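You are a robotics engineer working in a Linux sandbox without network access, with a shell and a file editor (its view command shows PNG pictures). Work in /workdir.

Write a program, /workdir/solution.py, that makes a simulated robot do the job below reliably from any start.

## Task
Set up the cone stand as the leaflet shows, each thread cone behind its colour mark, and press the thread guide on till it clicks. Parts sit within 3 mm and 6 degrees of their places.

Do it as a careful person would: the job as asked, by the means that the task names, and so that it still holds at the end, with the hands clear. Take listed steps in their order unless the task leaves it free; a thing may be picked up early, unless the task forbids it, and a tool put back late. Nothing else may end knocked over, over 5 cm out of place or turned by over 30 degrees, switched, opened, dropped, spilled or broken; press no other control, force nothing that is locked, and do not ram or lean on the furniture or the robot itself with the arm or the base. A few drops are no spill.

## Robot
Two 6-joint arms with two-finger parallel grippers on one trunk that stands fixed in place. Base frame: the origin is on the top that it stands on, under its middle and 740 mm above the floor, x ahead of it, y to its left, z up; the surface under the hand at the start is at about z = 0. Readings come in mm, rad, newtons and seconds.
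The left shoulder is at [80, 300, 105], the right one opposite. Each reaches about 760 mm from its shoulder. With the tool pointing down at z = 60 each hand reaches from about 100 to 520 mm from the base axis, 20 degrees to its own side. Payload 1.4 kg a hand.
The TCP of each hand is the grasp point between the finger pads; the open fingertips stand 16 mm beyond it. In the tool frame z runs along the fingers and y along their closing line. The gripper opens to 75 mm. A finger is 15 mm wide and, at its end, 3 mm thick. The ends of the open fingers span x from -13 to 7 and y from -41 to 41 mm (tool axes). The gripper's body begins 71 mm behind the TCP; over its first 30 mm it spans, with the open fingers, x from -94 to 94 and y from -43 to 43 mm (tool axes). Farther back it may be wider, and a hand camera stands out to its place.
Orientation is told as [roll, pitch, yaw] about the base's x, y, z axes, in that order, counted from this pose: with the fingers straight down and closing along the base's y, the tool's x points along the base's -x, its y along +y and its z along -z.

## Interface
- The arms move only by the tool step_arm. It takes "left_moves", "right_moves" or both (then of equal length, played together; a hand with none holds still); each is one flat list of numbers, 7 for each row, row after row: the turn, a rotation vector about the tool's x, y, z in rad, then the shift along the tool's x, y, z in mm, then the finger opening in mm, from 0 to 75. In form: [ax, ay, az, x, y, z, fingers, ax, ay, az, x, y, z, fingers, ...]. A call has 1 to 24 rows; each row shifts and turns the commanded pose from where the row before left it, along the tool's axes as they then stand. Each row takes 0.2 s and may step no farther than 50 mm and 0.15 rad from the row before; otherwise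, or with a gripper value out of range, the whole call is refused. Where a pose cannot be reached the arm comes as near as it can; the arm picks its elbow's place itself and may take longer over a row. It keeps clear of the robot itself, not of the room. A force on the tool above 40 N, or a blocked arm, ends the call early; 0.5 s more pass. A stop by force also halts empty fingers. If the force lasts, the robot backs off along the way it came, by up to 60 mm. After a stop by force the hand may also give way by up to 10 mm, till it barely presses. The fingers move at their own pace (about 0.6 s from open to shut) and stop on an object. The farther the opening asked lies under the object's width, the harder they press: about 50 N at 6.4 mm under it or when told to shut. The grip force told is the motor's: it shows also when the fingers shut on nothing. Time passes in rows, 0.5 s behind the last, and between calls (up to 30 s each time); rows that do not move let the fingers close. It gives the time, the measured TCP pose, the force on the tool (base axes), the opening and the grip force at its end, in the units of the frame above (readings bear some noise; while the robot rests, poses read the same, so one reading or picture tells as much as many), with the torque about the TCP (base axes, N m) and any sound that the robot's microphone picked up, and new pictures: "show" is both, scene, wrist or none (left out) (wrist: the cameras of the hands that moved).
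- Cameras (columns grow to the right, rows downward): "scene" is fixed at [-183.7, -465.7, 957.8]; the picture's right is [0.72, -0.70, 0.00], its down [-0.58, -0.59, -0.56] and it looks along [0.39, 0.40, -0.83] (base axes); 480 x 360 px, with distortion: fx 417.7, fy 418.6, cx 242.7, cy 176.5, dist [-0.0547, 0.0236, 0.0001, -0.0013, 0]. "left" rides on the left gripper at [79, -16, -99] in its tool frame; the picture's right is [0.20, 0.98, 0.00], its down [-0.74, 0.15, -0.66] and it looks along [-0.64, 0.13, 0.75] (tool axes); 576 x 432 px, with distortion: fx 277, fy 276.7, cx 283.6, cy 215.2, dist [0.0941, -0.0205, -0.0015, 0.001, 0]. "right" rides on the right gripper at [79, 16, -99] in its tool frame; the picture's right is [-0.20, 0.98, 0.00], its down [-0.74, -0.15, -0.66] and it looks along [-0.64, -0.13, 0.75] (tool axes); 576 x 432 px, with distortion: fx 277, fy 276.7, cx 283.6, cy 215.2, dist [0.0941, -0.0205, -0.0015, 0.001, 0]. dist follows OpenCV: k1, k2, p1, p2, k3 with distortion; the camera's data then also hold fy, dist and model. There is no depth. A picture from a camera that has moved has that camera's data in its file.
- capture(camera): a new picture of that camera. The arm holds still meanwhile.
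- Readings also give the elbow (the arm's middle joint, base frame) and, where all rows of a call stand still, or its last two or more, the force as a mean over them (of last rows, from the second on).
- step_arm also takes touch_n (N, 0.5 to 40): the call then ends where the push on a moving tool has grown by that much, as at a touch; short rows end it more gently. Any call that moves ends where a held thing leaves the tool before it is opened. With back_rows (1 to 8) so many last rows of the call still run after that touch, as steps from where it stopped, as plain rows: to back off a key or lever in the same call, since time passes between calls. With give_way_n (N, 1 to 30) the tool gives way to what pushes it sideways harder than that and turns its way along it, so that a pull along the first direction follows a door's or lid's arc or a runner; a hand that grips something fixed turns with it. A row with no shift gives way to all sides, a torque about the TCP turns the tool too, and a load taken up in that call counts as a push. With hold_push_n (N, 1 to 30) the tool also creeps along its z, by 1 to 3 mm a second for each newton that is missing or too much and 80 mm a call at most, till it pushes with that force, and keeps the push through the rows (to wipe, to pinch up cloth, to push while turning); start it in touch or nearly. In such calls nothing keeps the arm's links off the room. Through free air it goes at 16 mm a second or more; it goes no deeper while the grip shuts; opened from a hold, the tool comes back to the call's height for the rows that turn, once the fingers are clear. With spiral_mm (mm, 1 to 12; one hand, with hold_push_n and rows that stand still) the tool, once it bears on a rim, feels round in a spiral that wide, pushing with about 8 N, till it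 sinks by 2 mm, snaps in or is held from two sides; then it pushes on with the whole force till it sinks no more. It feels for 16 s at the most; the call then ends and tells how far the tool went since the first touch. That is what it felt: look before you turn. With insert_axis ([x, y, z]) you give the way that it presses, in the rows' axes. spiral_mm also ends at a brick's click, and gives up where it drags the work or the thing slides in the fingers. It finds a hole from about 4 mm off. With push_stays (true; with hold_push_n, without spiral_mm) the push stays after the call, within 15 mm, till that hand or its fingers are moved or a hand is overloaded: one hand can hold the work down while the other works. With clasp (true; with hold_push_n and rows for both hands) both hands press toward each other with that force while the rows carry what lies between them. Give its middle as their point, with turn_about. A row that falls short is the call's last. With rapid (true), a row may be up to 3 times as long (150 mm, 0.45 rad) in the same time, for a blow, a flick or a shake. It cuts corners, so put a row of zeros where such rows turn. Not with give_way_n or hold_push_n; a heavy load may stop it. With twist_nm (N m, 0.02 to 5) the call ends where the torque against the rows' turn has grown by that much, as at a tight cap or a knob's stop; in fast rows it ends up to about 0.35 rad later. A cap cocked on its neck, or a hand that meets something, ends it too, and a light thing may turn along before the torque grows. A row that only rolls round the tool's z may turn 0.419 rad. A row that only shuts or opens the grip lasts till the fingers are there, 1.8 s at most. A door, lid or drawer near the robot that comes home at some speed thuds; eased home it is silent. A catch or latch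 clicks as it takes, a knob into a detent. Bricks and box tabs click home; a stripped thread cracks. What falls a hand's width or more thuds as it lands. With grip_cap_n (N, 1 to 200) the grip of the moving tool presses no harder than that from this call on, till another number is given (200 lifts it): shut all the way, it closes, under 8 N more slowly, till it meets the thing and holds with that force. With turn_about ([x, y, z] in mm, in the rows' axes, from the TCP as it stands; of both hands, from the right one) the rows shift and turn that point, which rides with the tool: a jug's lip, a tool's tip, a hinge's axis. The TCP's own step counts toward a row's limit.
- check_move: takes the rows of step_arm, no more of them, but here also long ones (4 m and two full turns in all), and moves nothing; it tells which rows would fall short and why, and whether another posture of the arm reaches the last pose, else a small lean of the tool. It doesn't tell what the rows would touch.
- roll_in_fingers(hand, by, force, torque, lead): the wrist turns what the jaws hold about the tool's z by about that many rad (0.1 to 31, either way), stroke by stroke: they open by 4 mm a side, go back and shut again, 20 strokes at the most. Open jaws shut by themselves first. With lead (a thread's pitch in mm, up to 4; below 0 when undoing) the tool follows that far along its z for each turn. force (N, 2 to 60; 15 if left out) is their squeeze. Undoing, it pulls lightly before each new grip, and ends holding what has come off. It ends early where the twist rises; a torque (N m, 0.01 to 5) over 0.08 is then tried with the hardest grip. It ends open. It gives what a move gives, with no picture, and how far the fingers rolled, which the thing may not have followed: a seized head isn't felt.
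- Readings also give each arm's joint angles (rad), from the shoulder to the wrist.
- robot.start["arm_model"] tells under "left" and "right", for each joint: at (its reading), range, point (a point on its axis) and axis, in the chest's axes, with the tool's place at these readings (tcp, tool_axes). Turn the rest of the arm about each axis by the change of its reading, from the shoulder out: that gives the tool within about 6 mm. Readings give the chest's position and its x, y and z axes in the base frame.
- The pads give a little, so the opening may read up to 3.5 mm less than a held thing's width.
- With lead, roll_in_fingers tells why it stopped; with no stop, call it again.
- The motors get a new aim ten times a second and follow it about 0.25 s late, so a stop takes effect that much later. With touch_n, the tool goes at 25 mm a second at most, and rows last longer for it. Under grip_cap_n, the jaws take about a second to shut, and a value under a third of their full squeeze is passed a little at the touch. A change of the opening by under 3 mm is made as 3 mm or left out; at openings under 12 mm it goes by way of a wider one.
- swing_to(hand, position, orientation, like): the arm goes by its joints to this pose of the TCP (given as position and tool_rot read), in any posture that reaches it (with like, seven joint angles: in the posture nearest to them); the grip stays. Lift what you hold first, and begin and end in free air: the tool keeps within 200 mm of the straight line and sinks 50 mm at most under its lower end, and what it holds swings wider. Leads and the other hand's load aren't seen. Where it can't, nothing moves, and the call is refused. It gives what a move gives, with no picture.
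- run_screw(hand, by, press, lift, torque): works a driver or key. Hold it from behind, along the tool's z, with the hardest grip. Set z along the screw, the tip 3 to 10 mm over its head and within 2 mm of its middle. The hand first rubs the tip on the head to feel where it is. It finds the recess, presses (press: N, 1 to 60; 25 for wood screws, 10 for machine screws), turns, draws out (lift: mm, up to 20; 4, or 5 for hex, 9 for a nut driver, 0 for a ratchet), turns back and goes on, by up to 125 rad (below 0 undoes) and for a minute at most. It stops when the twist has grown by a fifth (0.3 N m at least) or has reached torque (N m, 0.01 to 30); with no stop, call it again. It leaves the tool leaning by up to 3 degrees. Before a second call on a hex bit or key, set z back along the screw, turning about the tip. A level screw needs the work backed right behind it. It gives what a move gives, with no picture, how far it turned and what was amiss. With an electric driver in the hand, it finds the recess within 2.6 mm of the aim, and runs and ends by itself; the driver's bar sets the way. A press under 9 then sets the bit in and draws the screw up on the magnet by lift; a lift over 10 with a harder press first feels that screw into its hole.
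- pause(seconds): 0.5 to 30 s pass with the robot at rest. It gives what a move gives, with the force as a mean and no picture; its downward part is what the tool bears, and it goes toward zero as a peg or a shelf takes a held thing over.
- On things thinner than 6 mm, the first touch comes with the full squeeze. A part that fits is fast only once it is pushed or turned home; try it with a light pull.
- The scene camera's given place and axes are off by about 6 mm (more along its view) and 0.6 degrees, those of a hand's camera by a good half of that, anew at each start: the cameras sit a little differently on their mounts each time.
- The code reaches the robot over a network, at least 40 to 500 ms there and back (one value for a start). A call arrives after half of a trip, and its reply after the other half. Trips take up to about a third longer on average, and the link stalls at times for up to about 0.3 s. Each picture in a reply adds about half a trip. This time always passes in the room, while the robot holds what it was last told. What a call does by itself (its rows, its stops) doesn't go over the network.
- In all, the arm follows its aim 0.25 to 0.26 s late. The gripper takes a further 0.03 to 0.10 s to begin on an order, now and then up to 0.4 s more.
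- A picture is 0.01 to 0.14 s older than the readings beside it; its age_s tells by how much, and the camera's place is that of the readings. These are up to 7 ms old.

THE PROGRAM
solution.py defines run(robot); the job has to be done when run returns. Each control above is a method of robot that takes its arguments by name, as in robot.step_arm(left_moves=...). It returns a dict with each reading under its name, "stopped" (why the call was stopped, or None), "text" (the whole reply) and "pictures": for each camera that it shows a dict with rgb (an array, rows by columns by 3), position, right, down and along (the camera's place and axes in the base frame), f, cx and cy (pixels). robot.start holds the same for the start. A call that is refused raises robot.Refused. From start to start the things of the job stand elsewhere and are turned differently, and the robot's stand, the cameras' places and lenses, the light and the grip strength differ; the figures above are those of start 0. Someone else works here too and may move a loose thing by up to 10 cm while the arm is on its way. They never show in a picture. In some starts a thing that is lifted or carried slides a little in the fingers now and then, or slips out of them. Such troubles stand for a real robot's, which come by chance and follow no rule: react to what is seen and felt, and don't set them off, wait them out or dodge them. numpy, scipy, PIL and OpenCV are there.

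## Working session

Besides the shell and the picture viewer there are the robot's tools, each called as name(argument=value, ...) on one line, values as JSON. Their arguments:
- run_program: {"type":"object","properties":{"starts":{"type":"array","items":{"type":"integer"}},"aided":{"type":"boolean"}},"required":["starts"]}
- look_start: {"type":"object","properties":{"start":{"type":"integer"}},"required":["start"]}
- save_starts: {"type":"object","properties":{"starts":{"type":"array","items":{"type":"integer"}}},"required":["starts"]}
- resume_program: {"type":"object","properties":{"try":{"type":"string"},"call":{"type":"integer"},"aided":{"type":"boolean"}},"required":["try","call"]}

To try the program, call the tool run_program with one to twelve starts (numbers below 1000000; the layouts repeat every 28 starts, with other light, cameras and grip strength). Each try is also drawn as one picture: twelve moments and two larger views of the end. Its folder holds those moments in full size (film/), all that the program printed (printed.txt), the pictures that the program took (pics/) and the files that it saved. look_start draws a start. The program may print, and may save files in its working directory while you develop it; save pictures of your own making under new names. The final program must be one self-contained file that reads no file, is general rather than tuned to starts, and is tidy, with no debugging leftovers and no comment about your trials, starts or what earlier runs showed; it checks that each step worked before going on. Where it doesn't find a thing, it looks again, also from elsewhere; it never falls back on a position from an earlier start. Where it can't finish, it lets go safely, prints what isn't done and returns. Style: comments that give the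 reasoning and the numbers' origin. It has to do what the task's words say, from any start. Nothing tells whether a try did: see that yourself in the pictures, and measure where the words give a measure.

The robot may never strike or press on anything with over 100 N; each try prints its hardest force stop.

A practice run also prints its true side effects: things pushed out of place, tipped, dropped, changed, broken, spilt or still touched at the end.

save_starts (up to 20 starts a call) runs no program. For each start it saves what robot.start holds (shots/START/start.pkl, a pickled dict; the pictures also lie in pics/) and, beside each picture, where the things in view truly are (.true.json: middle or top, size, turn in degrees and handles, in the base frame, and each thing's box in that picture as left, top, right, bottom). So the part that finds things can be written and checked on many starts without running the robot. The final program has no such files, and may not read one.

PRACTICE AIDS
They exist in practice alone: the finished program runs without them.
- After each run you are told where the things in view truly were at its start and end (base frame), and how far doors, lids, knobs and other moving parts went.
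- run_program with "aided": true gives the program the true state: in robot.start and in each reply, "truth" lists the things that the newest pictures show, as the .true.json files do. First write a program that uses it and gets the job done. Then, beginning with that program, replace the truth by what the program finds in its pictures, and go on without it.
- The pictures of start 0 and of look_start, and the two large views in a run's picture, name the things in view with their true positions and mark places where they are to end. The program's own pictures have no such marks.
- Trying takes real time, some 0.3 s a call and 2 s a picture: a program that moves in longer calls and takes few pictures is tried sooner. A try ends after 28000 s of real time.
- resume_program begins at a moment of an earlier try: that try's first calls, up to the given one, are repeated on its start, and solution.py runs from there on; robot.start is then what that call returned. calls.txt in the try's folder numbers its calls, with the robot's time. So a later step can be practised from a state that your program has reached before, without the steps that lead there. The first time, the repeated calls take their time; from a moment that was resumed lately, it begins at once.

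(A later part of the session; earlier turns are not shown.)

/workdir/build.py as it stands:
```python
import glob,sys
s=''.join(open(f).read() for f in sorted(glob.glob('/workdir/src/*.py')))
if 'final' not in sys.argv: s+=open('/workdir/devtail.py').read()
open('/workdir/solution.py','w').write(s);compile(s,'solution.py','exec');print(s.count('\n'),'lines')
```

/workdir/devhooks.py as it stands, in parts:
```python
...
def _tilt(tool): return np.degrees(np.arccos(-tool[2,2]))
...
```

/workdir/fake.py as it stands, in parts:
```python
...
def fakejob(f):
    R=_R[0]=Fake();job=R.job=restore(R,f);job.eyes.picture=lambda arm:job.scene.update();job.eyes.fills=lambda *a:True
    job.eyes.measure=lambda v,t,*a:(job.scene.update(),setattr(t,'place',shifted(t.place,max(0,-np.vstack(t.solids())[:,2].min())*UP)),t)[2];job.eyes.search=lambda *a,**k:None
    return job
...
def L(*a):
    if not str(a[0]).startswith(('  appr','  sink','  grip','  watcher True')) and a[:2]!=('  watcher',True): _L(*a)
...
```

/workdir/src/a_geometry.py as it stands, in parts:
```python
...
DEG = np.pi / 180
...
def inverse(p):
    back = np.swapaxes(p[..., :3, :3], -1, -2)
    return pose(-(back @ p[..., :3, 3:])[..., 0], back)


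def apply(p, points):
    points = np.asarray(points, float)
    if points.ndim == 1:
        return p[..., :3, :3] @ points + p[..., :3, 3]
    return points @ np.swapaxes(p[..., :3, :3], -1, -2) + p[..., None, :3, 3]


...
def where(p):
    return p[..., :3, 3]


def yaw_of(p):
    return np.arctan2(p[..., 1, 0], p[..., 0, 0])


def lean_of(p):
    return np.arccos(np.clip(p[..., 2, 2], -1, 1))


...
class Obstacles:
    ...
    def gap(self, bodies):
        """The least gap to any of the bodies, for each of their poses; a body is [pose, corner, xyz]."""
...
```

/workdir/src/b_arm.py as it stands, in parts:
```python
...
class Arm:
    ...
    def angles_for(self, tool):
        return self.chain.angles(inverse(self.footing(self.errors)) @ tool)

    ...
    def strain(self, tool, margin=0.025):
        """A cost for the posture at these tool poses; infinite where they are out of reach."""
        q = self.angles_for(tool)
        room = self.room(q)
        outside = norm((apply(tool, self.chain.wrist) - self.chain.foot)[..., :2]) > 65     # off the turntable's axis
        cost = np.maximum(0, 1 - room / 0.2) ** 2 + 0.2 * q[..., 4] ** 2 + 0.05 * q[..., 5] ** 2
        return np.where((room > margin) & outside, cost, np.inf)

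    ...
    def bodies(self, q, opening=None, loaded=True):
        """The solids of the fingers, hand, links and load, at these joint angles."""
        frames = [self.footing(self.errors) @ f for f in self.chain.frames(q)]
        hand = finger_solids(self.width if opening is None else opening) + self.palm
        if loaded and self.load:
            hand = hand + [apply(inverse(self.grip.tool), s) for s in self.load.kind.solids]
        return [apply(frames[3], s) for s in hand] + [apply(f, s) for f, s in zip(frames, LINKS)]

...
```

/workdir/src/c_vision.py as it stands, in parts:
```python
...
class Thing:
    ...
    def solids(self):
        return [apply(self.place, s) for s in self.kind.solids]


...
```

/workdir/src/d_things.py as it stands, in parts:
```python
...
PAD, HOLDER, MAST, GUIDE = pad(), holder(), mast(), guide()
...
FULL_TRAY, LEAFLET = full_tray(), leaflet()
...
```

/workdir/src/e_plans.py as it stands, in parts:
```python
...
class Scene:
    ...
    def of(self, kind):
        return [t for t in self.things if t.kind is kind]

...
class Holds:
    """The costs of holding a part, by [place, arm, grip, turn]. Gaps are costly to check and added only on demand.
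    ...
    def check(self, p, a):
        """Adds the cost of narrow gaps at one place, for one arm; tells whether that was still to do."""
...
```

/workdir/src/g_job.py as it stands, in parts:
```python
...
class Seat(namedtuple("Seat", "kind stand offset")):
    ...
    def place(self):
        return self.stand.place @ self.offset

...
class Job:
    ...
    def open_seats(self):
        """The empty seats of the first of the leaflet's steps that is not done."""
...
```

```bash
cd /workdir; cat devtail.py; echo ------; cat devhooks.py; echo -----; cat ml.py; echo ----; cat t1.py; echo ----; cat t2.py; echo; cat sub.py; ls runs | tail -20
```

```text
# ======== development harness (never part of the final file)
import pickle as _pk, time as _tm, os as _os, json as _js, traceback as _tb
np.set_printoptions(suppress=True,precision=1,linewidth=250)
_LOG=[None]
def L(*a):
    print(*a,file=_LOG[0],flush=True)
class Recorder:
    def __init__(s,robot,n=0):
        s.t0=_tm.time();s.r=robot;s.start=robot.start;s.Refused=robot.Refused;s.n=n;s.f=open('calls.pkl','wb');s.truth={};s.keep(None,{},robot.start)
    def keep(s,m,k,r):
        d=dict(r);d['pictures']={c:{a:b for a,b in p.items() if a!='rgb'} for c,p in (r.get('pictures') or {}).items()}
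        _pk.dump((s.n,m,k,d),s.f);s.f.flush()
    def __getattr__(s,m):
        def call(**k):
            if _tm.time()-s.t0>_CFG.get('secs',3000): raise Enough
            r=getattr(s.r,m)(**k);s.n+=1;s.keep(m,k,r);_note(s.n,m,k,r);return r
        return call
class Replayer:
    class Refused(Exception): pass
    def __init__(s,run):
        s.run=run;s.calls=[];f=open(run+'/calls.pkl','rb')
        try:
            while 1: s.calls.append(_pk.load(f))
        except EOFError: pass
        import glob as _g
        fs=sorted(_g.glob(run+'/pics/*.png'),key=lambda f:int(f.split('/')[-1].split('_')[0]));s.file={}
        for c in ('scene','left','right'):
            for n,f in zip([n for n,m,k,d in s.calls if c in d['pictures']],[f for f in fs if f.endswith(c+'.png')]): s.file[n,c]=f
        s.i=0;s.n=s.calls[0][0];s.start=s.load(0)
    def load(s,i):
        n,m,k,d=s.calls[i]
        for c,p in d['pictures'].items(): p['rgb']=cv2.imread(s.file[n,c])[...,::-1].copy()
        return d
    def __getattr__(s,m):
        def call(**k):
            s.i+=1
            if s.i>=len(s.calls) or s.calls[s.i][1]!=m or set(k)!=set(s.calls[s.i][2]) or k.get('camera')!=s.calls[s.i][2].get('camera'): raise SystemExit('replay diverges at %d'%s.i)
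            s.n=s.calls[s.i][0];r=s.load(s.i);_note(s.n,m,k,r);return r
        return call
_R=[None];_TRUTH=[]
def _note(n,m,k,r):
    _TRUTH[:]=r.get('truth') or _TRUTH
    if m=='capture': return
    h='left' if 'left_moves' in k or k.get('hand')=='left' else 'right'
    o={a:b for a,b in k.items() if 'moves' not in a};rows=np.reshape(k.get(h+'_moves',[0]*7),(-1,7))
    extra=[l for l in r['text'].split('\n') if any(w in l.lower() for w in('sound','click','thud','short','slid','heard'))]
    if _CFG.get('calls') or (r['stopped'] and 'as was asked' not in r['stopped'] and 'grip_cap_n' not in o) or extra: L('  #%d %s %dr'%(n,h[0],len(rows)),np.round(r[h+'_position'],1),'F',r[h+'_force'],'w',r[h+'_opening'],r[h+'_gripper_force'],o or '',(r['stopped'] or '')[:110],*[e[:200] for e in extra])
_CFG={}
def overlay(views,things,others,name):
    ims=[]
    for v in views[:3]:
        im=cv2.resize((255*(v.rgb/255)**.8*(.7+.3*v.free[...,None])).astype(np.uint8),None,fx=2,fy=2,interpolation=cv2.INTER_CUBIC)
        ts=things if v is views[0] else _fit([v],[Thing(t.kind,t.place,VIEW_DOUBT) for t in things],others,(4,2))
        for t in ts:
            e=Edges(v,t.kind.outlines,t.place,t.kind.screens(v,t.place,[(o.kind,o.place) for o in [*ts,*others] if o is not t]));off,seen=e.measure(2)
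            for p,ok in zip(e.pixels,seen&(abs(off)<.9)): cv2.circle(im,tuple(np.round(((p+.5)*2-.5)*8).astype(int)),11,(0,255,0) if ok else (255,0,0),-1,cv2.LINE_AA,3)
        ims.append(im[::-1,::-1])
    cv2.imwrite(name,np.hstack(ims)[...,::-1],[cv2.IMWRITE_JPEG_QUALITY,88])
def brief(t): return '%s %s y%.1f l%.1f s%.2f n%d'%(t.kind.name,where(t.place).round(1),yaw_of(t.place)/DEG,lean_of(t.place)/DEG,t.support,t.count)
_fit=fit;_FITS=[]
def fit(views,things,others=(),*a,**k):
    out=_fit(views,things,others,*a,**k)
    for t in out: t.made=(views,out,[Thing(o.kind,o.place) for o in others])
    if _CFG.get('fits'): L('     fit@%d v%d'%(_R[0].n,len(views)),' | '.join(brief(t) for t in out))
    return out
def show(t,tag=''):
    if _CFG.get('draw') and hasattr(t,'made'):
        _os.makedirs(_CFG.get('dir','ov'),exist_ok=True);overlay(*t.made,'%s/%03d_%s%s.jpg'%(_CFG.get('dir','ov'),_R[0].n,t.kind.name.replace(' ','_'),tag))
def after(cls,name,f):
    g=getattr(cls,name)
    def h(*a,**k):
        t=_tm.process_time();r=g(*a,**k);f(r,_tm.process_time()-t,*a,**k);return r
    setattr(cls,name,h)
exec(open('/workdir/devhooks.py').read())
_run=run
def run(robot):
    _CFG.update(_js.load(open('/workdir/devcfg.json')));_LOG[0]=open('dev.log','w')
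    _js.dump(dict(_CFG),open('cfg.json','w'));_R[0]=Recorder(robot,_CFG.get('resume',[0,0])[1]);t=_tm.time()
    try: devrun(_R[0])
    except Exception: L(_tb.format_exc());print(_tb.format_exc()[-100:])
    L('real %.0f s cpu %.0f s calls %d'%(_tm.time()-t,_tm.process_time(),_R[0].n))
def zoom(views,t,others=(),size=300,refit=True):
    ims=[]
    for v in views:
        th=_fit([v],[Thing(t.kind,t.place,VIEW_DOUBT)],others,(4,2,2))[0] if refit and v is not views[0] else t
        c=v.pixels(v.local(apply(th.place,np.vstack(t.kind.cores))));m=(c.min(0)+c.max(0))/2;k=size/(np.ptp(c,axis=0).max()*1.35)
        M=np.array([[-k,0,size/2+k*m[0]],[0,-k,size/2+k*m[1]]]);im=cv2.warpAffine((255*(v.rgb/255)**.6*(.7+.3*v.free[...,None])).astype(np.uint8),M,(size,size),flags=cv2.INTER_CUBIC)
        e=Edges(v,t.kind.outlines,th.place,t.kind.screens(v,th.place,[(o.kind,o.place) for o in others if o is not t]));off,seen=e.measure(2)
        for p,ok in zip(e.pixels@M[:,:2].T+M[:,2],seen&(abs(off)<.9)): cv2.circle(im,tuple(np.round(p*8).astype(int)),12,(0,255,0) if ok else (255,0,0),-1,cv2.LINE_AA,3)
        ims.append(im[...,::-1])
    return ims
------
def _cal(r,t,self,view,landmark,seen):
    if _CFG.get('cal') or self.cuts: L('cal #%d %s'%(_R[0].n,view.arm.side[0]),brief(seen),'-> cost %.0f'%self.cost,self.cuts or '',where(landmark.place).round(1),'%.1fs'%t)
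    self.n=getattr(self,'n',0)+1;_CFG['calinfo']='%d sightings cost %.0f'%(self.n,self.cost)
after(Calibration,'add',_cal)
after(Eyes,'sight',lambda r,t,self,view,kind,*a:None if r or kind.round else L('no sight #%d'%_R[0].n,kind.name,'%.1fs'%t))
after(Scene,'way',lambda r,t,self,arm,goal:L('  way',arm.side,'none' if r is None else len(r),'%.1fs'%t) if r is None or t>4 else None)
after(Eyes,'survey',lambda r,t,self:L('survey #%d'%_R[0].n,_CFG['calinfo'],'mounts',*['%.2f'%a.mount_support for a in self.scene.arms],*[a.errors[:6]/DEG for a in self.scene.arms]))
def _stock(r,t,self,views,*a):
    L('stock #%d %d views %.0fs missing'%(_R[0].n,len(views),t),[k.name for k in r])
    L('   ','; '.join('%s %s l%.0f'%(t.kind.name.replace('thread ','').replace('cone h','h').replace('felt ',''),apply(t.place,t.kind.middle).round().astype(int),lean_of(t.place)/DEG)+(' s%.2f'%t.support if t.support else '') for t in self.scene.things if t.seat is None))
after(Eyes,'take_stock',_stock)
after(Eyes,'confirm',lambda r,t,self,views,thing:None if r else L('  GONE',thing.kind.name,where(thing.place).round(),brief(_LAST[0][1][0])))
_measure=Eyes.measure;_LAST=[None]
def measure(self,views,thing,with_stand=False):
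    self.scene.update();before=[t.place for t in [self.scene.stand]*with_stand+[thing]];tag='';_LAST[0]=None;_LAST[1:]=[]
    try: r=_measure(self,views,thing,with_stand);_LAST[0]=r.made;return r
    except Trouble: tag=' FAIL';raise
    finally:
        vs,out,others=_LAST[0];out=[out[0]]*with_stand+[out[-1]];tag+=' SLIPFIT'*(len(_LAST)>2)
        L('  see #%d v%d'%(_R[0].n,len(views)),' | '.join('%s d%s %.1fdeg s%.2f n%d'%(t.kind.name.split()[-1],(where(t.place)-where(b)).round(1),norm(step_between(b,t.place)[:3])/DEG,t.support,t.count) for t,b in zip(out,before)),
          'rel %s %s'%((lambda d:(where(d).round(1),(d[:2,2]/DEG).round(1)))(inverse(out[0].place)@out[1].place)) if len(out)==2 else 'at %s'%where(out[0].place).round(1),tag)
        if _CFG.get('draw'): show(out[-1])
Eyes.measure=measure
_fit2=fit
def fit(views,things,others=(),*a,**k):
    out=_fit2(views,things,others,*a,**k);_LAST[0]=out[0].made;_LAST[1:]=_LAST[1:3]+[1];return out
after(Job,'set_down',lambda r,t,self,arm,tool:L('  set down #%d'%_R[0].n,where(tool).round()))
def _tilt(tool): return np.degrees(np.arccos(-tool[2,2]))
after(Job,'choose',lambda r,t,self,things:None if not things else L('  NO ROUTE',[x.kind.name for x in things][:3]) if r is None else L('== #%d %.0fs'%(_R[0].n,max(a.reply['clock'] for a in self.arms)),r[0].kind.name,where(r[0].place).round(),'->',where(r[1].offset),r[2].arm.side,'cost %.1f'%r[2].cost,'tilt %.0f'%_tilt(r[2].take),'' if r[2].last else 'RELAY %s'%where(r[2].give).round(),'%.1fs'%t))
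after(Arm,'approach',lambda r,t,self,goal,*a:L('  appr #%d short %.1f'%(_R[0].n,r),'miss',(where(self.tool)-where(goal)).round(1),(step_between(goal,self.tool)[:3]/DEG).round(1),'F',self.reply[self.side+'_force']))
after(Arm,'sink',lambda r,t,self,depth,*a,**k:L('  sink #%d %.1f of %.1f'%(_R[0].n,r,depth),'F',self.reply[self.side+'_force']))
after(Arm,'fingers',lambda r,t,self,o,**k:L('  grip #%d'%_R[0].n,self.width,self.reply[self.side+'_gripper_force']) if k else None)
after(Job,'post_watcher',lambda r,t,self,*a:L('  watcher',r,'%.1fs'%t))
after(Job,'enter',lambda r,t,self,*a:None if r else L('  NOT ENTERED'))
after(Eyes,'fills',lambda r,t,self,views,thing:None if r else L('  NOT FILLED',thing.kind.name))
after(Arm,'press',lambda r,t,self,*a:L('  press #%d'%_R[0].n,self.heard))
def print(*a,**k):
    import builtins
    if 'file' in k: return builtins.print(*a,**k)
    if _LOG[0]: L('!! #%d'%_R[0].n,*a)
    if a[0]!='Setback:' and not isinstance(_R[0],Replayer): builtins.print(*a)
def _kinds(job): return {k.name:k for k in [PAD,HOLDER,MAST,GUIDE,TRAY,CONE_TRAY,REST,LEAFLET,*CONES.values(),base(job.colours)]}
def snapshot(job):
    sc=job.scene
    d=dict(start={k:v for k,v in _CFG['start'].items() if k!='pictures'},colours=job.colours,walls=sc.walls,setbacks=sc.setbacks,floor=sc.floor,things=[(t.kind.name,t.place,t.seat) for t in sc.things],
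      arms=[dict({k:getattr(a,k) for k in('errors','mount','given_mount','mount_support','opening','reading','width','reply')},load=sc.things.index(a.load) if a.load else None,grip=a.grip and a.grip.__dict__) for a in job.arms])
    for a in d['arms']: a['reply']={k:v for k,v in a['reply'].items() if k!='pictures'}
    _os.makedirs('snap',exist_ok=True);_pk.dump(d,open('snap/%d.pkl'%_R[0].n,'wb'))
def restore(robot,path):
    d=_pk.load(open(path,'rb'));_CFG['start']=d['start'];real=robot.start;mm=Eyes.measure_mount;Eyes.measure_mount=lambda *a:None
    robot.start=dict(d['start'],pictures={s:dict(position=(0,0,0),right=X,down=Y,along=UP) for s in('left','right')});job=Job(robot);robot.start=real;Eyes.measure_mount=mm
    sc=job.scene;job.colours=d['colours'];sc.walls=d['walls'];sc.floor=d['floor'];sc.setbacks=d.get('setbacks',[]);K=_kinds(job)
    for n,p,s in d['things']: t=Thing(K[n],p);t.seat=s;sc.things.append(t)
    sc.stand=[t for t in sc.things if t.kind.name=='base'][0]
    for a,x in zip(job.arms,d['arms']):
        a.__dict__.update(x);a.load=None if x['load'] is None else sc.things[x['load']]
        if x['grip']: a.grip=Grip.__new__(Grip);a.grip.__dict__.update(x['grip'])
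    return job
_advance=Job.advance
class Enough(BaseException): pass
def advance(self):
    if not isinstance(_R[0],Replayer): snapshot(self)
    _CFG['count']=_CFG.get('count',0)+1
    if _CFG['count']>_CFG.get('limit',999): raise Enough
    _advance(self)
Job.advance=advance
_regain=Job.regain
def regain(self):
    if _CFG.pop('fresh',0): return
    _CFG['troubles']=_CFG.get('troubles',0)+1
    if _CFG['troubles']>_CFG.get('most',6): raise Enough
    _regain(self)
Job.regain=regain
_press=Job.press_guide
def press_guide(self):
    if not isinstance(_R[0],Replayer): snapshot(self)
    _press(self)
Job.press_guide=press_guide
def devrun(robot):
    global Job
    _CFG['start']=robot.start;J=Job
    try:
        if _CFG.get('resume'):
            import glob as _g
            run_,n=_CFG['resume'];job=restore(robot,_g.glob('/workdir/runs/%s*/snap/%d.pkl'%(run_,n))[0]);robot.n=n
            _CFG['fresh']=1;exec(_CFG.get('code',''),dict(globals(),job=job,robot=robot));Job=lambda r:job
        _run(robot)
    except Enough: L('limit reached')
    finally: Job=J
def dump_measure(self,views,things):
    sc=self.scene;sc.update();_os.makedirs(_CFG.get('mdir','meas'),exist_ok=True)
    d=dict(n=_R[0].n,colours=_CFG['job'].colours,views=[dict({k:v for k,v in v.__dict__.items() if k not in('arm','rgb','free')},side=v.arm.side,free=cv2.imencode('.png',v.free)[1]) for v in views],
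      things=[(t.kind.name,t.place,t.seat) for t in sc.things],asked=[sc.things.index(t) for t in things],setbacks=[],
      arms=[dict({k:getattr(a,k) for k in('errors','mount','given_mount','mount_support','opening','reading','width')},reply={},load=sc.things.index(a.load) if a.load else None,grip=a.grip and a.grip.__dict__) for a in sc.arms],walls=sc.walls,floor=sc.floor,start={k:v for k,v in _CFG['start'].items() if k!='pictures'})
    _pk.dump(d,open('%s/%03d.pkl'%(_CFG.get('mdir','meas'),_R[0].n),'wb'))
_m2=Eyes.measure
def measure2(self,views,thing,with_stand=False):
    if not _CFG.get('nodump'): dump_measure(self,views,[self.scene.stand]*with_stand+[thing])
    return _m2(self,views,thing,with_stand)
Eyes.measure=measure2
after(Eyes,'picture',lambda r,t,*a:setattr(r,'n',_R[0].n))
after(Job,'__init__',lambda r,t,self,robot:_CFG.update(job=self))
-----
# loads saved measure calls
exec(open("/workdir/lib.py").read())
exec(open('/workdir/devtail.py').read())
_LOG[0]=sys.stdout;_CFG.update(nodump=1,dir='/workdir/v/ov')
_RP={}
def load(f):
    run=f.split('/meas')[0]
    if run not in _RP: _RP[run]=Replayer(run)
    R=_R[0]=_RP[run];d=pickle.load(open(f,'rb'));R.n=d['n'];job=restore(R,f);views=[]
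    for x in d['views']:
        v=View.__new__(View);v.__dict__.update(x);v.free=cv2.imdecode(x['free'],0);v.arm=job.arms[x['side']=='right']
        v.rgb=cv2.GaussianBlur(cv2.imread(R.file[x['n'],x['side']])[...,::-1].astype(np.float32),(0,0),.6);views.append(v)
    return job,views,[job.scene.things[k] for k in d['asked']]
def cases(pattern,test):
    for f in sorted(glob.glob('/workdir/runs/%s*/meas/*.pkl'%pattern)):
        d=pickle.load(open(f,'rb'))
        if test([d['things'][k][0] for k in d['asked']],d): yield f
def tag(f): return f.split('start')[1].replace('/meas/',':')[:-4]
----
exec(open('ml.py').read())
T={'6/602':-90,'6/609':90,'6/644':90,'6/671':90,'6/721':90,'11/540':-90,'11/567':-90,'11/574':-90,'11/582':-90,'11/586':-90,'11/595':90,'4/607':0,'4/665':-90,'4/717':-90,'4/745':-90,'4/753':-90,'11/601':0,'11/621':0,'11/615':0}
D={k:load('/workdir/runs/024_start%s.pkl'%k.replace('/','/meas/')) for k in T}
keep=GUIDE.outlines[1].keep
for H,h,rad,gr in eval(sys.argv[1]):
  GUIDE.outlines[:]=[Outline(block(23.5,19.45,0,H),DARK,greyer=1.5),Outline(along_x(lathe((rad, -140), (rad, 140), count=12)) + h * UP,EITHER,1,keep,greyer=gr)]
  out=[];ss=[];rs=np.random.default_rng(0)
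  for k,(job,views,ts) in D.items():
    t=ts[-1];o=[x for x in job.scene.things if x is not t];held=job.carrier;c=pose((23.5 if held else 13.25)*UP);r0=np.arctan2(t.place[2,1],t.place[2,2]);g=t.place@c@about(X,T[k]*DEG-r0)@inverse(c)
    s=max(fit(views,[Thing(GUIDE,nudged(g,rs.normal(size=6)*(.04,.03,.04,2,2,2)),spread(5,6))],o,(14,10,7,5,3,2,2),2)[0].support for j in range(6))
    out.append('%2.0f'%(100*s));ss.append(s)
  sys.stdout.write('%s %s %s %s  %s %.1f\n'%(H,h,rad,gr,' '.join(out),100*np.mean(ss)))
----
exec(open('ml.py').read())
T={'6/721':90,'11/540':-90,'11/567':-90,'11/582':-90,'11/586':-90,'4/745':-90,'4/717':-90}
rod=GUIDE.outlines[1];GUIDE.outlines[1]=Outline(along_x(lathe((2.2, -140), (2.2, 140), count=12)) + 23.5 * UP,EITHER,1,rod.keep,greyer=3);ims=[]
for k in T:
    job,views,(t,)=load('/workdir/runs/024_start%s.pkl'%k.replace('/','/meas/'))
    o=[x for x in job.scene.things if x is not t];c=pose(13.25*UP);r0=np.arctan2(t.place[2,1],t.place[2,2]);g=t.place@c@about(X,T[k]*DEG-r0)@inverse(c)
    best=None
    for j in range(25):
        a=fit(views,[Thing(GUIDE,nudged(g,np.random.randn(6)*(.07,.03,.04,2,3,3)),spread(6,8))],o,(10,7,5,3,2,2),1)[0]
        if not best or a.support>best.support: best=a
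    a=best;L(k,brief(a),step_between(g,a.place)/(DEG,DEG,DEG,1,1,1),apply(a.place,13.25*UP))
    overlay(views,[a],o,'v/t.jpg');ims.append(cv2.resize(cv2.imread('v/t.jpg')[430:864,480:700],None,fx=1.25,fy=1.25))
cv2.imwrite('v/a.png',np.hstack(ims))

def sub(p,*pairs):
    p='/workdir/'+p;s=open(p).read()
    for a,b in zip(pairs[::2],pairs[1::2]):
        assert s.count(a)==1,(p,a,s.count(a))
        s=s.replace(a,b)
    open(p,'w').write(s)
def cut(p,a,b,new):
    p='/workdir/'+p;s=open(p).read();i=s.index(a);j=s.index(b,i+1) if b else len(s)
    open(p,'w').write(s[:i]+new+s[j:])
021_start3
022_start3
023_start0
023_start1
023_start2
023_start5
023_start6
023_start9
024_start0
024_start10
024_start11
024_start12
024_start13
024_start15
024_start22
024_start4
024_start5
024_start6
024_start7
024_start9
```

```bash
cd /workdir; cat surv.py; echo -----; cat fake.py; echo ----; cat ovm.py; echo ---; cat lg.sh; cat calls.py; cat setexp.py; nproc; free -g
```

```text
# lenient replay of the survey of a run
exec(open("/workdir/lib.py").read())
exec(open('/workdir/devtail.py').read())
_LOG[0]=sys.stdout;_CFG.update(dir='/workdir/v/ov',nodump=1)
class Len(Replayer):
    def nxt(s,cam=None): return next(i for i in range(s.i+1,len(s.calls)) if s.calls[i][1]=='capture' and cam in(None,s.calls[i][2]['camera']))
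    def capture(s,camera): s.i=s.nxt(camera);s.n=s.calls[s.i][0];return s.load(s.i)
    def step_arm(s,**k): return dict(s.calls[s.nxt()][3] if 'left_position' in s.calls[s.nxt()][3] else s.calls[s.nxt()-1][3],stopped=None)
Eyes.travel=lambda self,arm,goal:(arm.play([np.zeros(6)]),True)[1]
Arm.slide=lambda *a,**k:None
for run in sys.argv[1:]:
    R=_R[0]=Len(glob.glob('/workdir/runs/'+run+'*')[0]);_CFG['start']=R.start;print_=L(run)
    job=Job(R);job.prepare()
-----
# runs the job's logic on a perfect robot, from a snapshot
exec(open("/workdir/lib.py").read())
exec(open('/workdir/devtail.py').read())
_LOG[0]=sys.stdout;_CFG.update(dir='/workdir/v/ov',nodump=1)
class Fake(Replayer):
    def __init__(s): s.n=0;s.start=None;s.rows=0
    def step_arm(s,**k):
        s.n+=1;r=dict(stopped=None,clock=s.rows*.2)
        for a in s.job.arms:
            p,w=a.reading,a.width
            for row in np.reshape(k.get(a.side+'_moves',[]),(-1,7)): p=nudged(p,row[:6]);w=row[6];s.rows+=1
            if 'grip_cap_n' in k and a.side+'_moves' in k: w=s.want
            elif a.load: w=a.width
            r.update({a.side+'_position':where(p),a.side+'_tool_rot':Rotation.from_matrix((p@inverse(DOWNWARD))[:3,:3]).as_euler('xyz'),a.side+'_opening':w,a.side+'_gripper_force':20.*bool(a.load),a.side+'_force':[0,0,0]})
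        return r
def fakejob(f):
    R=_R[0]=Fake();job=R.job=restore(R,f);job.eyes.picture=lambda arm:job.scene.update();job.eyes.fills=lambda *a:True
    job.eyes.measure=lambda v,t,*a:(job.scene.update(),setattr(t,'place',shifted(t.place,max(0,-np.vstack(t.solids())[:,2].min())*UP)),t)[2];job.eyes.search=lambda *a,**k:None
    return job
_pick=Job.pick
def pick(self,arm,thing,grip,tool): _R[0].want=thing.kind.shut or grip.width;_pick(self,arm,thing,grip,tool)
Job.pick=pick
Arm.press=lambda self,done:setattr(self,'heard','snap')
_L=L
def L(*a):
    if not str(a[0]).startswith(('  appr','  sink','  grip','  watcher True')) and a[:2]!=('  watcher',True): _L(*a)
if __name__=='__main__' and sys.argv[0]=='fake.py':
  for run in sys.argv[1:]:
    f=min(glob.glob('/workdir/runs/%s*/snap/*.pkl'%run),key=lambda f:int(f.split('/')[-1][:-4]));job=fakejob(f);L(run)
    for k in range(4):
        try: job.work();job.leave();break
        except Trouble as t: L('!!',t)
    L(job.report())
----
import cv2,numpy as np,sys,glob
# ovm.py cols scale RUN:N[:view[:x0,y0,x1,y1]] ...
ims=[]
for a in sys.argv[3:]:
    p=a.split(':');f=glob.glob('runs/%s*/ov/%03d_*'%(p[0],int(p[1])));v=int(p[2]) if len(p)>2 else 0
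    if f: im=cv2.imread(f[0])[:,1152*v:1152*(v+1)]
    else: im=cv2.resize(cv2.imread(glob.glob('runs/%s*/pics/%03d_*.png'%(p[0],int(p[1])))[0])[::-1,::-1],None,fx=2,fy=2)
    if len(p)>3: x0,y0,x1,y1=[int(float(c)*s) for c,s in zip(p[3].split(','),(1152,864,1152,864))];im=im[y0:y1,x0:x1]
    k=float(sys.argv[2])*1152/im.shape[1];im=cv2.resize(im,None,fx=k,fy=k,interpolation=cv2.INTER_AREA);cv2.putText(im,a[4:22],(4,16),0,.5,(0,255,255),1);ims.append(im)
h=max(i.shape[0] for i in ims);w=max(i.shape[1] for i in ims);c=int(sys.argv[1]);W=np.zeros((h*((len(ims)+c-1)//c),w*c,3),np.uint8)
for j,i in enumerate(ims): W[j//c*h:j//c*h+i.shape[0],j%c*w:j%c*w+i.shape[1]]=i
cv2.imwrite('v/a.png',W)
---
#!/bin/bash
# lg.sh RUN FROM TO : log lines between two call numbers
awk -v a=$2 -v b=${3:-99999} '{if(match($0,/#[0-9]+/)) n=substr($0,RSTART+1,RLENGTH-1)+0} n>=a&&n<=b' runs/$1*/dev.log | grep -v '^    \|^  File' | sed 's/  */ /g;s/\[ /[/g;s/; the commanded pose.*//' | cut -c1-${W:-170}
# calls.py RUN FROM TO : the moves between two calls
import pickle,sys,glob,numpy as np
np.set_printoptions(suppress=True,precision=1,linewidth=200)
f=open(glob.glob('/workdir/runs/'+sys.argv[1]+'/calls.pkl')[0],'rb')
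try:
    while 1:
        n,m,k,d=pickle.load(f)
        if int(sys.argv[2])<=n<=int(sys.argv[3]) and m=='step_arm':
            h='left' if 'left_moves' in k else 'right';r=np.reshape(k[h+'_moves'],(-1,7))
            print(n,h[0],'%dr'%len(r),'%.1fmm'%np.linalg.norm(r[:,3:6].sum(0)),np.array(d[h+'_position']),np.degrees(d[h+'_tool_rot']).round(0),'F',d[h+'_force'],'w',d[h+'_opening'],d[h+'_gripper_force'],(d['stopped'] or '')[:60],d.get('heard',''))
except EOFError: pass
import json,sys
d={"resume":[sys.argv[1],int(sys.argv[2])],"draw":1}
for a in sys.argv[3:]:
    if a.endswith('.py'): d['code']=open('/workdir/'+a).read()
    else: k,v=a.split('=');d[k]=int(v)
json.dump(d,open('/workdir/devcfg.json','w'))
2
               total        used        free      shared  buff/cache   available
Mem:               3           0           3           0           0           3
Swap:              0           0           0
```

```bash
cd /workdir; ls runs/024_start12; cat runs/024_start12/printed.txt | head; W=230 ./lg.sh 024_start12 0 | grep -v 'appr\|sink\|grip\|watcher' | tail -32
```

```text
calls.pkl
calls.txt
cfg.json
dev.log
film
film.png
meas
ov
pics
printed.txt
snap
solution.py
 see #545 v1 holder d[0.5 -2.8 2. ] 2.4deg s0.67 n39 at [363.4 9.4 5.9] 
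 see #552 v1 holder d[0.8 0. -1. ] 1.6deg s0.65 n32 at [364. 10.7 42.4] 
 set down #560 [169. 92. 31.]
 see #561 v1 holder d[1.4 -0.3 0.5] 0.2deg s0.87 n50 at [173.4 85.5 -1.3] 
== #561 1723s cone holder [173. 85. -1.] -> [-54. 0. 20.] right cost 0.0 tilt 9 0.1s
 see #568 v1 holder d[-2.2 1.2 0.2] 1.2deg s0.84 n45 at [171.2 86.7 -1. ] 
 see #575 v1 holder d[0.5 0.8 1.6] 0.6deg s0.83 n41 at [171.6 86.1 37.3] 
 see #582 v2 base d[2.7 -2.2 -0.1] 0.2deg s0.93 n357 | holder d[-0. -0. 0.3] 0.4deg s0.80 n57 rel [-57.4 -2.9 110.8] [0.7 -0.7] 
 see #587 v2 base d[-0.3 0.7 -0.3] 0.2deg s0.94 n372 | holder d[0. -0. -0.1] 0.1deg s0.80 n55 rel [-52.3 1. 97.1] [-0.4 -0.2] 
 see #592 v2 base d[-0.3 -0.4 0. ] 0.1deg s0.93 n369 | holder d[0.1 0. 0.3] 0.5deg s0.83 n30 rel [-54. 0.9 71.4] [0.1 -0.4] 
 NO ROUTE ['yellow thread cone', 'green thread cone', 'blue thread cone']
!! #596 Setback: no cone holder is to be seen that can be brought to its place
stock #605 2 views 0s missing []
 NO ROUTE ['yellow thread cone', 'green thread cone', 'blue thread cone']
!! #605 Setback: no cone holder is to be seen that can be brought to its place
stock #612 2 views 0s missing []
 NO ROUTE ['yellow thread cone', 'green thread cone', 'blue thread cone']
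!! #612 Setback: no cone holder is to be seen that can be brought to its place
stock #619 2 views 0s missing []
 NO ROUTE ['yellow thread cone', 'green thread cone', 'blue thread cone']
!! #619 Setback: no cone holder is to be seen that can be brought to its place
stock #626 2 views 0s missing []
 NO ROUTE ['yellow thread cone', 'green thread cone', 'blue thread cone']
!! #626 Setback: no cone holder is to be seen that can be brought to its place
stock #633 2 views 0s missing []
 NO ROUTE ['yellow thread cone', 'green thread cone', 'blue thread cone']
!! #633 Setback: no cone holder is to be seen that can be brought to its place
stock #640 2 views 0s missing []
 NO ROUTE ['yellow thread cone', 'green thread cone', 'blue thread cone']
!! #640 Setback: no cone holder is to be seen that can be brought to its place
limit reached
real 2905 s cpu 222 s calls 640
```

```bash
cd /workdir; W=200 ./lg.sh 024_start13 0 | grep -v 'appr\|watcher' | tail -30; grep '^    ' runs/024_start13/dev.log | tail -2;  grep '^    ' runs/024_start12/dev.log | head -3
```

```text
 see #472 v2 base d[0.2 -0.2 0.5] 0.1deg s0.94 n97 | cone d[0.1 -0. -0. ] 0.1deg s0.82 n129 rel [132. -0. 97.] [-0.1 -0.5] 
 sink #476 16.2 of 16.8 F [0.6, 0.4, -0.9]
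 see #478 v2 base d[-0.5 -0.2 -0.2] 0.4deg s0.95 n101 | cone d[0. -0. 0.1] 0.1deg s0.78 n127 rel [131.7 -1. 71.2] [-0.2 -0.1] 
 sink #479 52.7 of 54.2 F [0.6, -0.6, 0.5]
 see #483 v2 base d[1. 0. -1.4] 0.3deg s0.99 n133 | cone d[1.8 -0.1 -1.6] 0.8deg s0.96 n149 rel [132. 0.7 20.1] [-0.1 -0.5] 
 NO ROUTE ['mast', 'thread guide', 'red thread cone']
!! #483 Setback: no red thread cone is to be seen that can be brought to its place
stock #493 2 views 0s missing []
 NO ROUTE ['mast', 'thread guide', 'red thread cone']
!! #493 Setback: no red thread cone is to be seen that can be brought to its place
stock #501 2 views 0s missing []
 NO ROUTE ['mast', 'thread guide', 'red thread cone']
!! #501 Setback: no red thread cone is to be seen that can be brought to its place
stock #509 2 views 0s missing []
 NO ROUTE ['mast', 'thread guide', 'red thread cone']
!! #509 Setback: no red thread cone is to be seen that can be brought to its place
stock #516 2 views 0s missing []
 NO ROUTE ['mast', 'thread guide', 'red thread cone']
!! #516 Setback: no red thread cone is to be seen that can be brought to its place
stock #522 2 views 0s missing []
 NO ROUTE ['mast', 'thread guide', 'red thread cone']
!! #522 Setback: no red thread cone is to be seen that can be brought to its place
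stock #529 2 views 0s missing []
 NO ROUTE ['mast', 'thread guide', 'red thread cone']
!! #529 Setback: no red thread cone is to be seen that can be brought to its place
stock #536 2 views 0s missing []
 NO ROUTE ['mast', 'thread guide', 'red thread cone']
!! #536 Setback: no red thread cone is to be seen that can be brought to its place
limit reached
real 2148 s cpu 127 s calls 536
    pad tray [299 129   3] l0; base [ 225 -202    7] l0; mast [375  59 106] l0; guide [ 377 -174   25] l1 s0.85; cone tray [ 261 -514    3] l0 s0.99; guide rest [ 376 -171    3] l0 s1.00; leaflet [ 478 -223   52] l0 s0.92; red cone [ 381 -566   26] l101 s0.87
    pad tray [301 137   4] l0; base [ 226 -201    8] l0; mast [375  59 107] l0; guide [ 376 -171   26] l1 s0.85; cone tray [ 261 -514    3] l0 s0.99; guide rest [ 378 -170    3] l0 s1.00; leaflet [ 480 -225   53] l0 s0.92; red cone [ 381 -566   26] l101 s0.87
    pad tray [347 123   4] l0; yellow cone [ 397 -465   60] l0; green cone [ 317 -574   60] l0; blue cone [ 302 -481   60] l0; red cone [ 413 -560   60] l0; base [ 305 -203    7] l0; pad [271 197  15] l2; pad [272 124  17] l0; pad [272  44  15] l0; pad [349 198  17] l0; mast [423  46 106] l0; holder [347 122  28] l1 s0.89; holder [442  -5  26] l16 s0.75; holder [573 138  21] l1 s0.71; guide [ 410 -211   21] l0 s0.77; cone tray [ 357 -521    4] l0 s0.93; guide rest [ 410 -210    4] l0 s1.00; leaflet [ 535 -128   51] l0 s0.90
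    pad tray [348 124   3] l0; yellow cone [ 397 -466   60] l0; green cone [ 317 -574   60] l0; blue cone [ 302 -480   60] l0; red cone [ 413 -560   60] l0; base [ 305 -203    7] l0; pad [270 200  15] l3; pad [274 124  17] l0; pad [274  47  16] l0; pad [350 201  18] l0; mast [423  46 106] l0; holder [347 123  28] l0 s0.89; holder [442  -4  25] l17 s0.75; holder [573 138  21] l1 s0.71; guide [ 410 -211   22] l0 s0.77; cone tray [ 357 -522    4] l0 s0.93; guide rest [ 410 -210    3] l0 s1.00; leaflet [ 534 -127   52] l0 s0.90
    pad tray [348 124   3] l0; yellow cone [ 397 -466   60] l0; green cone [ 317 -575   60] l0; blue cone [ 303 -480   61] l0; red cone [ 413 -560   60] l0; base [ 306 -203    7] l0; pad [272 201  16] l0; pad [274 124  17] l0; pad [274  47  17] l0; pad [349 201  16] l0; mast [423  46 106] l0; holder [349 124  27] l1 s0.89; holder [441  -5  25] l17 s0.75; holder [573 139  21] l2 s0.71; guide [ 408 -209   25] l0 s0.77; cone tray [ 357 -522    4] l0 s0.93; guide rest [ 409 -208    3] l0 s1.00; leaflet [ 531 -127   53] l0 s0.90
```

```bash
cd /workdir; W=230 ./lg.sh 024_start12 0 540 | grep -v 'appr\|sink\|grip\|watcher' | grep -v '^ see.*base' | cut -c1-150| tail -40; grep '^    ' runs/024_start12/dev.log | tail -1; W=200 ./lg.sh 024_start13 380 450 | grep -v 'watcher' | head -40
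```

```text
survey #66 36 sightings cost 57 mounts 0.97 0.96 [0.4 -0.1 0.5 0. 1.8 1.6] [0.2 -0.2 0.3 0.6 0.9 -0.2]
stock #66 19 views 19s missing ['cone holder']
stock #77 22 views 10s missing ['cone holder']
stock #123 37 views 12s missing ['cone holder']
stock #164 52 views 14s missing ['cone holder']
== #164 610s felt pad [272. 201. 12.] -> [132. 0. 12.] right cost 1.2 tilt 30 0.0s
 see #167 v1 pad d[-0.7 0.1 1.2] 1.0deg s0.80 n49 at [271.3 201. 13.4] 
 #173 r 6r [272. 203.1 40.5] F [-0.9, -2.0, -0.6] w 49.0 3.9 stopped in row 1 (right hand): the held thing left the tool
 see #175 v1 pad d[-0.4 -0.8 2.8] 0.5deg s0.96 n59 at [270.2 199.6 39.8] 
== #196 693s felt pad [273. 47. 13.] -> [54. 0. 12.] right cost 1.0 tilt 18 0.1s
 see #203 v1 pad d[-2.7 0.9 0.6] 0.4deg s0.88 n56 at [270.8 48.2 13.5] 
 #209 r 6r [272.7 53. 34.1] F [-0.8, 0.0, -1.4] w 48.7 4.4 stopped in row 1 (right hand): the held thing left the tool
 see #211 v1 pad d[0.5 -0.2 2.1] 2.3deg s0.88 n43 at [271. 45.5 37.1] 
== #233 777s felt pad [274. 124. 13.] -> [-54. 0. 12.] right cost 1.0 tilt 12 0.1s
 see #240 v1 pad d[-2.4 -0.1 0.3] 0.3deg s0.98 n65 at [271.1 123.8 12.9] 
 #247 r 6r [273.1 130.4 36.9] F [-0.6, 0.1, -1.7] w 49.0 3.9 stopped in row 1 (right hand): the held thing left the tool
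 see #249 v1 pad d[0.7 0.4 3.6] 1.9deg s0.89 n50 at [271.5 124.4 44.9] 
== #269 860s felt pad [349. 201. 12.] -> [-132. 0. 12.] left cost 1.1 tilt 18 0.1s
 see #275 v1 pad d[0.5 -1.2 0.1] 0.1deg s1.00 n62 at [349.6 199.7 12.5] 
 see #282 v1 pad d[-2. 0.8 1.8] 2.1deg s0.94 n60 at [346.2 200.2 39.5] 
== #304 934s cone holder [349. 124. 6.] -> [132. 0. 20.] right cost 0.0 tilt 25 0.1s
 see #311 v1 holder d[-2.3 0.8 0.7] 0.9deg s0.87 n51 at [346.6 124.7 6.8] 
 see #318 v1 holder d[0.4 0.1 1.5] 0.1deg s0.79 n38 at [346.9 123. 38. ] 
== #339 1019s cone holder [441. 1. 5.] -> [54. 0. 20.] right cost 0.0 tilt 25 0.2s
 see #346 v1 holder d[-0.2 0.4 -1. ] 0.9deg s0.85 n48 at [441. 1.1 3.8] 
 see #353 v1 holder d[0.8 -0.7 0.8] 1.2deg s0.70 n36 at [441.8 -0.7 40.4] 
== #374 1100s cone holder [574. 139. -0.] -> [-54. 0. 20.] left cost 2.1 tilt 41 0.1s
 see #380 v1 holder d[2.5 2.3 0.4] 3.1deg s0.02 n2 at [576.1 141.1 0.3] FAIL
!! #380 Setback: the cone holder is not where it was
 GONE cone holder [574. 139. -0.] cone holder [577.9 131. 48.4] y0.3 l177.5 s0.18 n15
stock #397 5 views 3s missing ['cone holder']
stock #426 14 views 10s missing ['cone holder']
stock #470 29 views 7s missing ['cone holder']
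stock #513 44 views 15s missing ['cone holder']
 NO ROUTE ['yellow thread cone', 'green thread cone', 'blue thread cone']
!! #513 Setback: no cone holder is to be seen that can be brought to its place
stock #521 2 views 2s missing ['cone holder']
stock #538 7 views 2s missing []
== #538 1658s cone holder [363. 12. 4.] -> [-54. 0. 20.] left cost 0.1 tilt 12 0.2s
    pad tray [346 121   3] l0; yellow cone [ 397 -466   58] l1; green cone [ 317 -575   60] l0; blue cone [ 299 -477   63] l1; red cone [ 412 -560   60] l0; base [ 305 -203    6] l0; mast [422  47 107] l0; guide [ 407 -210   24] l2 s0.77; cone tray [ 357 -521    3] l0 s0.93; guide rest [ 411 -208    3] l0 s1.00; leaflet [ 531 -126   54] l0 s0.90; holder [640 115  20] l1 s0.91
 sink #380 16.1 of 16.7 F [1.2, 0.8, -0.3]
 see #382 v2 base d[0.1 0.1 -0.4] 0.2deg s0.98 n143 | cone d[0. 0.1 -0.1] 0.1deg s0.77 n110 rel [-132.2 0.8 70.7] [0. -0.] 
 sink #383 50.9 of 53.7 F [1.7, 0.0, 3.1]
 see #387 v2 base d[0.4 0.2 0.1] 0.2deg s0.97 n171 | cone d[1.6 -0.3 -0.1] 0.6deg s0.95 n161 rel [-131.6 1.3 20.2] [-0.1 -0.3] 
== #387 895s green thread cone [204. -550. 8.] -> [-54. 0. 20.] right cost 0.0 tilt 18 0.1s
 see #394 v1 cone d[-1.1 -0.1 -0.1] 0.1deg s0.88 n89 at [203.2 -549.7 8.4] 
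 appr #398 short 0.0 miss [-0.2 -0.4 -0.4] [0. 0.2 -0. ] F [0.2, -0.7, 1.1]
 grip #399 44.5 21.5
 see #401 v1 cone d[1.6 -0.1 0.5] 0.9deg s0.68 n74 at [202.5 -548.2 37.9] 
 see #408 v2 base d[-0.5 -0.5 1.4] 0.2deg s0.93 n307 | cone d[0.2 0. -0.6] 0.7deg s0.76 n126 rel [-51.6 0.6 102.9] [-1.7 0.1] 
 appr #409 short 0.0 miss [-0.2 0.7 0.2] [-0. 0.2 -0.2] F [0.5, -1.0, -2.3]
 see #411 v2 base d[0.5 0.3 -0. ] 0.1deg s0.94 n302 | cone d[0. 0. -0.1] 0.1deg s0.77 n127 rel [-54.1 -0.2 97.5] [-0.2 0.2] 
 appr #413 short 0.0 miss [-0.3 -0.4 -0.6] [-0. -0.3 0. ] F [-0.5, -0.7, -1.8]
 sink #414 16.6 of 16.4 F [0.6, 2.4, 1.2]
 see #416 v2 base d[0.1 0.1 -0.8] 0.3deg s0.96 n337 | cone d[0.2 0.1 0. ] 0.1deg s0.74 n107 rel [-53. 0.6 71.2] [0.3 -0.1] 
 sink #417 52.0 of 54.2 F [-0.2, 0.5, 0.8]
 see #421 v2 base d[-0.1 0.5 -0.2] 0.2deg s0.96 n383 | cone d[1.2 -0.2 -0.2] 0.4deg s0.92 n143 rel [-53.4 1.5 20. ] [0. -0.4] 
== #421 968s red thread cone [297. -569. 9.] -> [54. 0. 20.] right cost 0.1 tilt 18 0.1s
 see #428 v1 cone d[0.4 0.8 -0.7] 0.2deg s0.94 n92 at [297.5 -568.6 8.5] 
 appr #433 short 0.0 miss [-0.2 -1.5 -1.3] [0.1 -0. 0. ] F [2.7, -3.2, -0.2]
 grip #434 44.5 20.8
 see #436 v1 cone d[0.9 0.2 0.2] 0.6deg s0.75 n83 at [295.1 -565.8 36.9] 
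 #437 r 24r [330.2 -467.6 153.5] F [-2.4, 1.5, -1.2] w 29.2 0.1 stopped in row 11 (right hand): the held thing left the tool
!! #437 Setback: the right arm stopped in row 11 (right hand): the held thing left the tool
```

View /workdir/runs/024_start12/film.png

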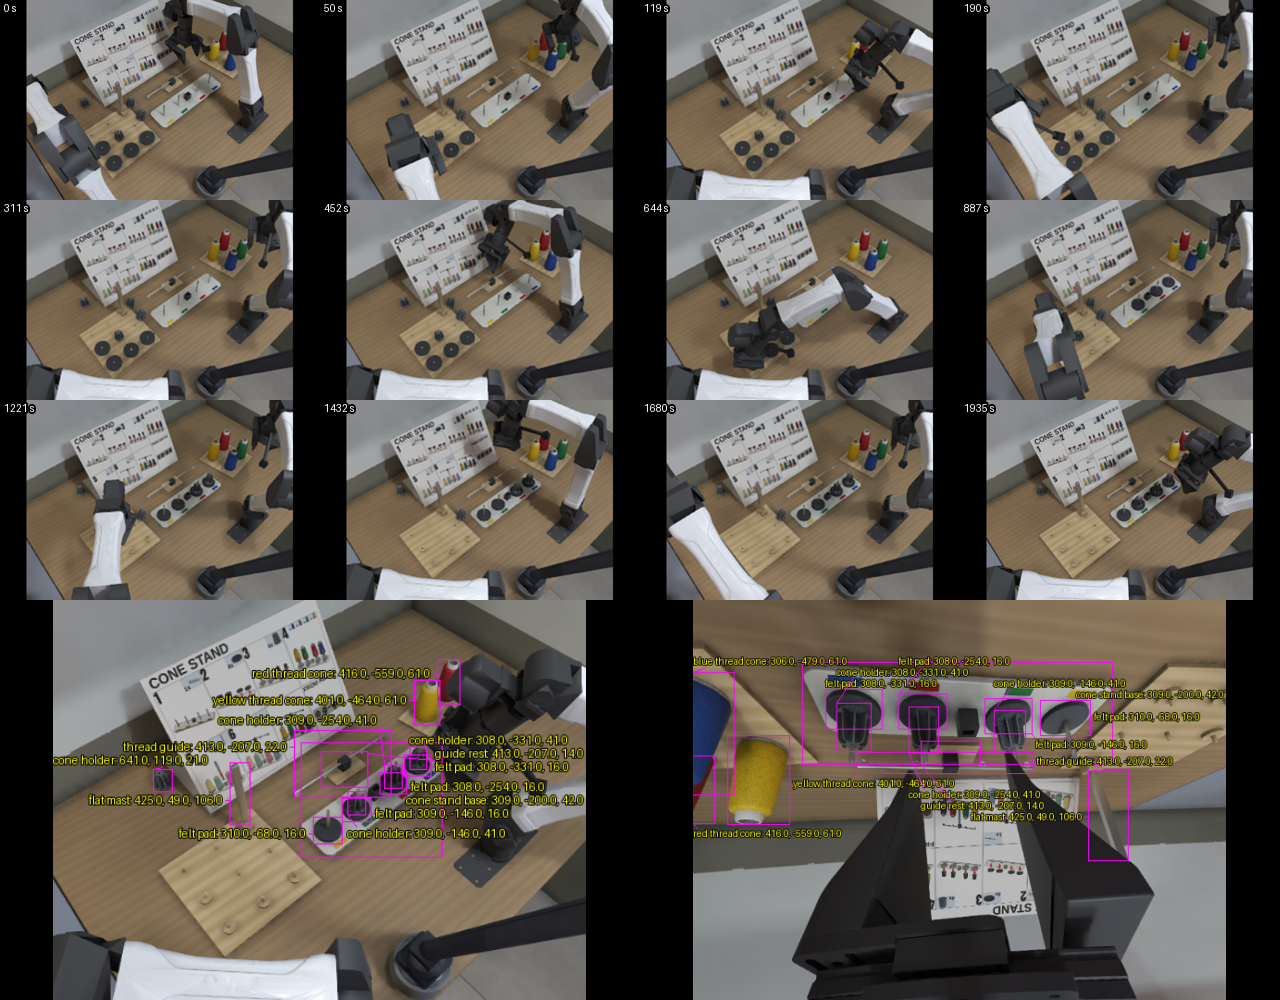

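```bash
cd /workdir; cat lib.py | head -20; python3 build.py; cat > t.py <<'E'
exec(open('fake.py').read())
for f,name in (('024_start12/snap/640','cone holder'),('024_start13/snap/536','red thread cone')):
    job=fakejob('/workdir/runs/%s.pkl'%f);sc=job.scene
    t=[t for t in sc.things if t.kind.name==name and t.seat is None][0];seat=[s for s in job.open_seats() if s.kind is t.kind][0]
    L(f,where(t.place),lean_of(t.place)/DEG,t.place[:3,2],[ (w.min(0),w.max(0)) for w in sc.walls])
    h=Holds(sc,t,np.array([t.place,seat.place]))
    for a,arm in enumerate(sc.arms):
        L(arm.side,'reach',np.isfinite(h.cost[0,a]).sum(1))
        L('   at tool only',np.isfinite(arm.strain(h.tools[0],.07)).sum(1),np.isfinite(arm.strain(h.tools[0],.02)).sum(1))
        h.check(0,a);L(arm.side,'clear',np.isfinite(h.cost[0,a]).sum(1))
    L([round(_tilt(g.tool)) for g in h.grips])
E
python3 t.py
```

```text
import glob,pickle,json,sys,time
for _f in sorted(glob.glob('/workdir/src/*.py')): exec(compile(open(_f).read(),_f,'exec'))
np.set_printoptions(suppress=True,precision=2,linewidth=180)
2027 lines
024_start12/snap/640 [640.1 115.1  -0.8] 0.7558792025248634 [-0.  0.  1.] [(array([-1500. ,  -930.9,     0. ]), array([1500. , -730.9, 1000. ]))]
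left reach [0 0 0 0 0 0 0 0 4 6 7 9 8 0 0]
   at tool only [0 0 0 0 0 0 0 0 5 7 8 9 9 0 0] [1 0 0 0 0 0 0 0 5 7 8 9 9 0 0]
left clear [0 0 0 0 0 0 0 0 0 0 0 0 0 0 0]
right reach [0 0 0 0 0 0 0 0 0 0 0 4 6 0 0]
   at tool only [0 0 0 0 0 0 0 0 0 0 0 5 6 0 0] [0 0 0 0 0 0 0 0 0 0 1 5 6 0 0]
right clear [0 0 0 0 0 0 0 0 0 0 0 0 0 0 0]
[60, 45, 30, 0, 10, 18, 25, 32, 40, 48, 60, 75, 90, 135, 150]
024_start13/snap/536 [ 344.4 -531.8   35.9] 100.78225526365121 [ 0.7 -0.7 -0.2] [(array([-1500. ,  -915.6,     0. ]), array([1500. , -715.6, 1000. ]))]
left reach [0 0 0 0 0 0 0 0 0 0 0 0 0 0]
   at tool only [0 0 0 0 0 0 0 0 0 0 0 0 0 0] [0 0 0 0 0 0 0 0 0 0 0 0 0 0]
left clear [0 0 0 0 0 0 0 0 0 0 0 0 0 0]
right reach [0 0 0 0 0 0 0 0 0 0 0 0 0 0]
   at tool only [0 0 0 0 0 0 0 0 0 0 0 0 0 0] [0 0 0 0 0 0 0 0 0 0 0 0 0 0]
right clear [0 0 0 0 0 0 0 0 0 0 0 0 0 0]
[45, 30, 0, 10, 18, 25, 32, 40, 48, 60, 45, 45, 60, 90]
```

```bash
cd /workdir; cat > t.py <<'E'
exec(open('fake.py').read())
job=fakejob('/workdir/runs/024_start12/snap/640.pkl');sc=job.scene
t=[t for t in sc.things if t.kind is HOLDER and t.seat is None][0]
lf=sc.of(LEAFLET)[0];L(lf.solids()[0],yaw_of(lf.place)/DEG, apply(inverse(lf.place),where(t.place)))
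arm=sc.arms[0];L(arm.chain.limits/DEG)
for g in HOLDER.grips[7:11]:
    tools=t.place@HOLDER.turns@g.tool;ok=np.isfinite(arm.strain(tools,.02))
    for tool in tools[ok]:
        q=arm.angles_for(tool[None]);b=arm.bodies(q,48,False)
        L(round(_tilt(tool)),(q[0]/DEG).round(),[(x.kind.name,np.array([Obstacles(x.solids()).gap([y])[0] for y in b]).round().astype(int)) for x in sc.things if x is not t and Obstacles(x.solids()).gap(b)[0]<10],np.concatenate(b,1)[...,2].min().round())
E
python3 t.py; python3 ovm.py 2 0.55 024_start12:380 024_start12:545
```

```text
Traceback (most recent call last):
  File "/workdir/t.py", line 4, in <module>
    lf=sc.of(LEAFLET)[0];L(lf.solids()[0],yaw_of(lf.place)/DEG, apply(inverse(lf.place),where(t.place)))
                         ~^^^^^^^^^^^^^^^^^^^^^^^^^^^^^^^^^^^^^^^^^^^^^^^^^^^^^^^^^^^^^^^^^^^^^^^^^^^^^^
  File "<string>", line 26, in L
ValueError: The truth value of an array with more than one element is ambiguous. Use a.any() or a.all()
```

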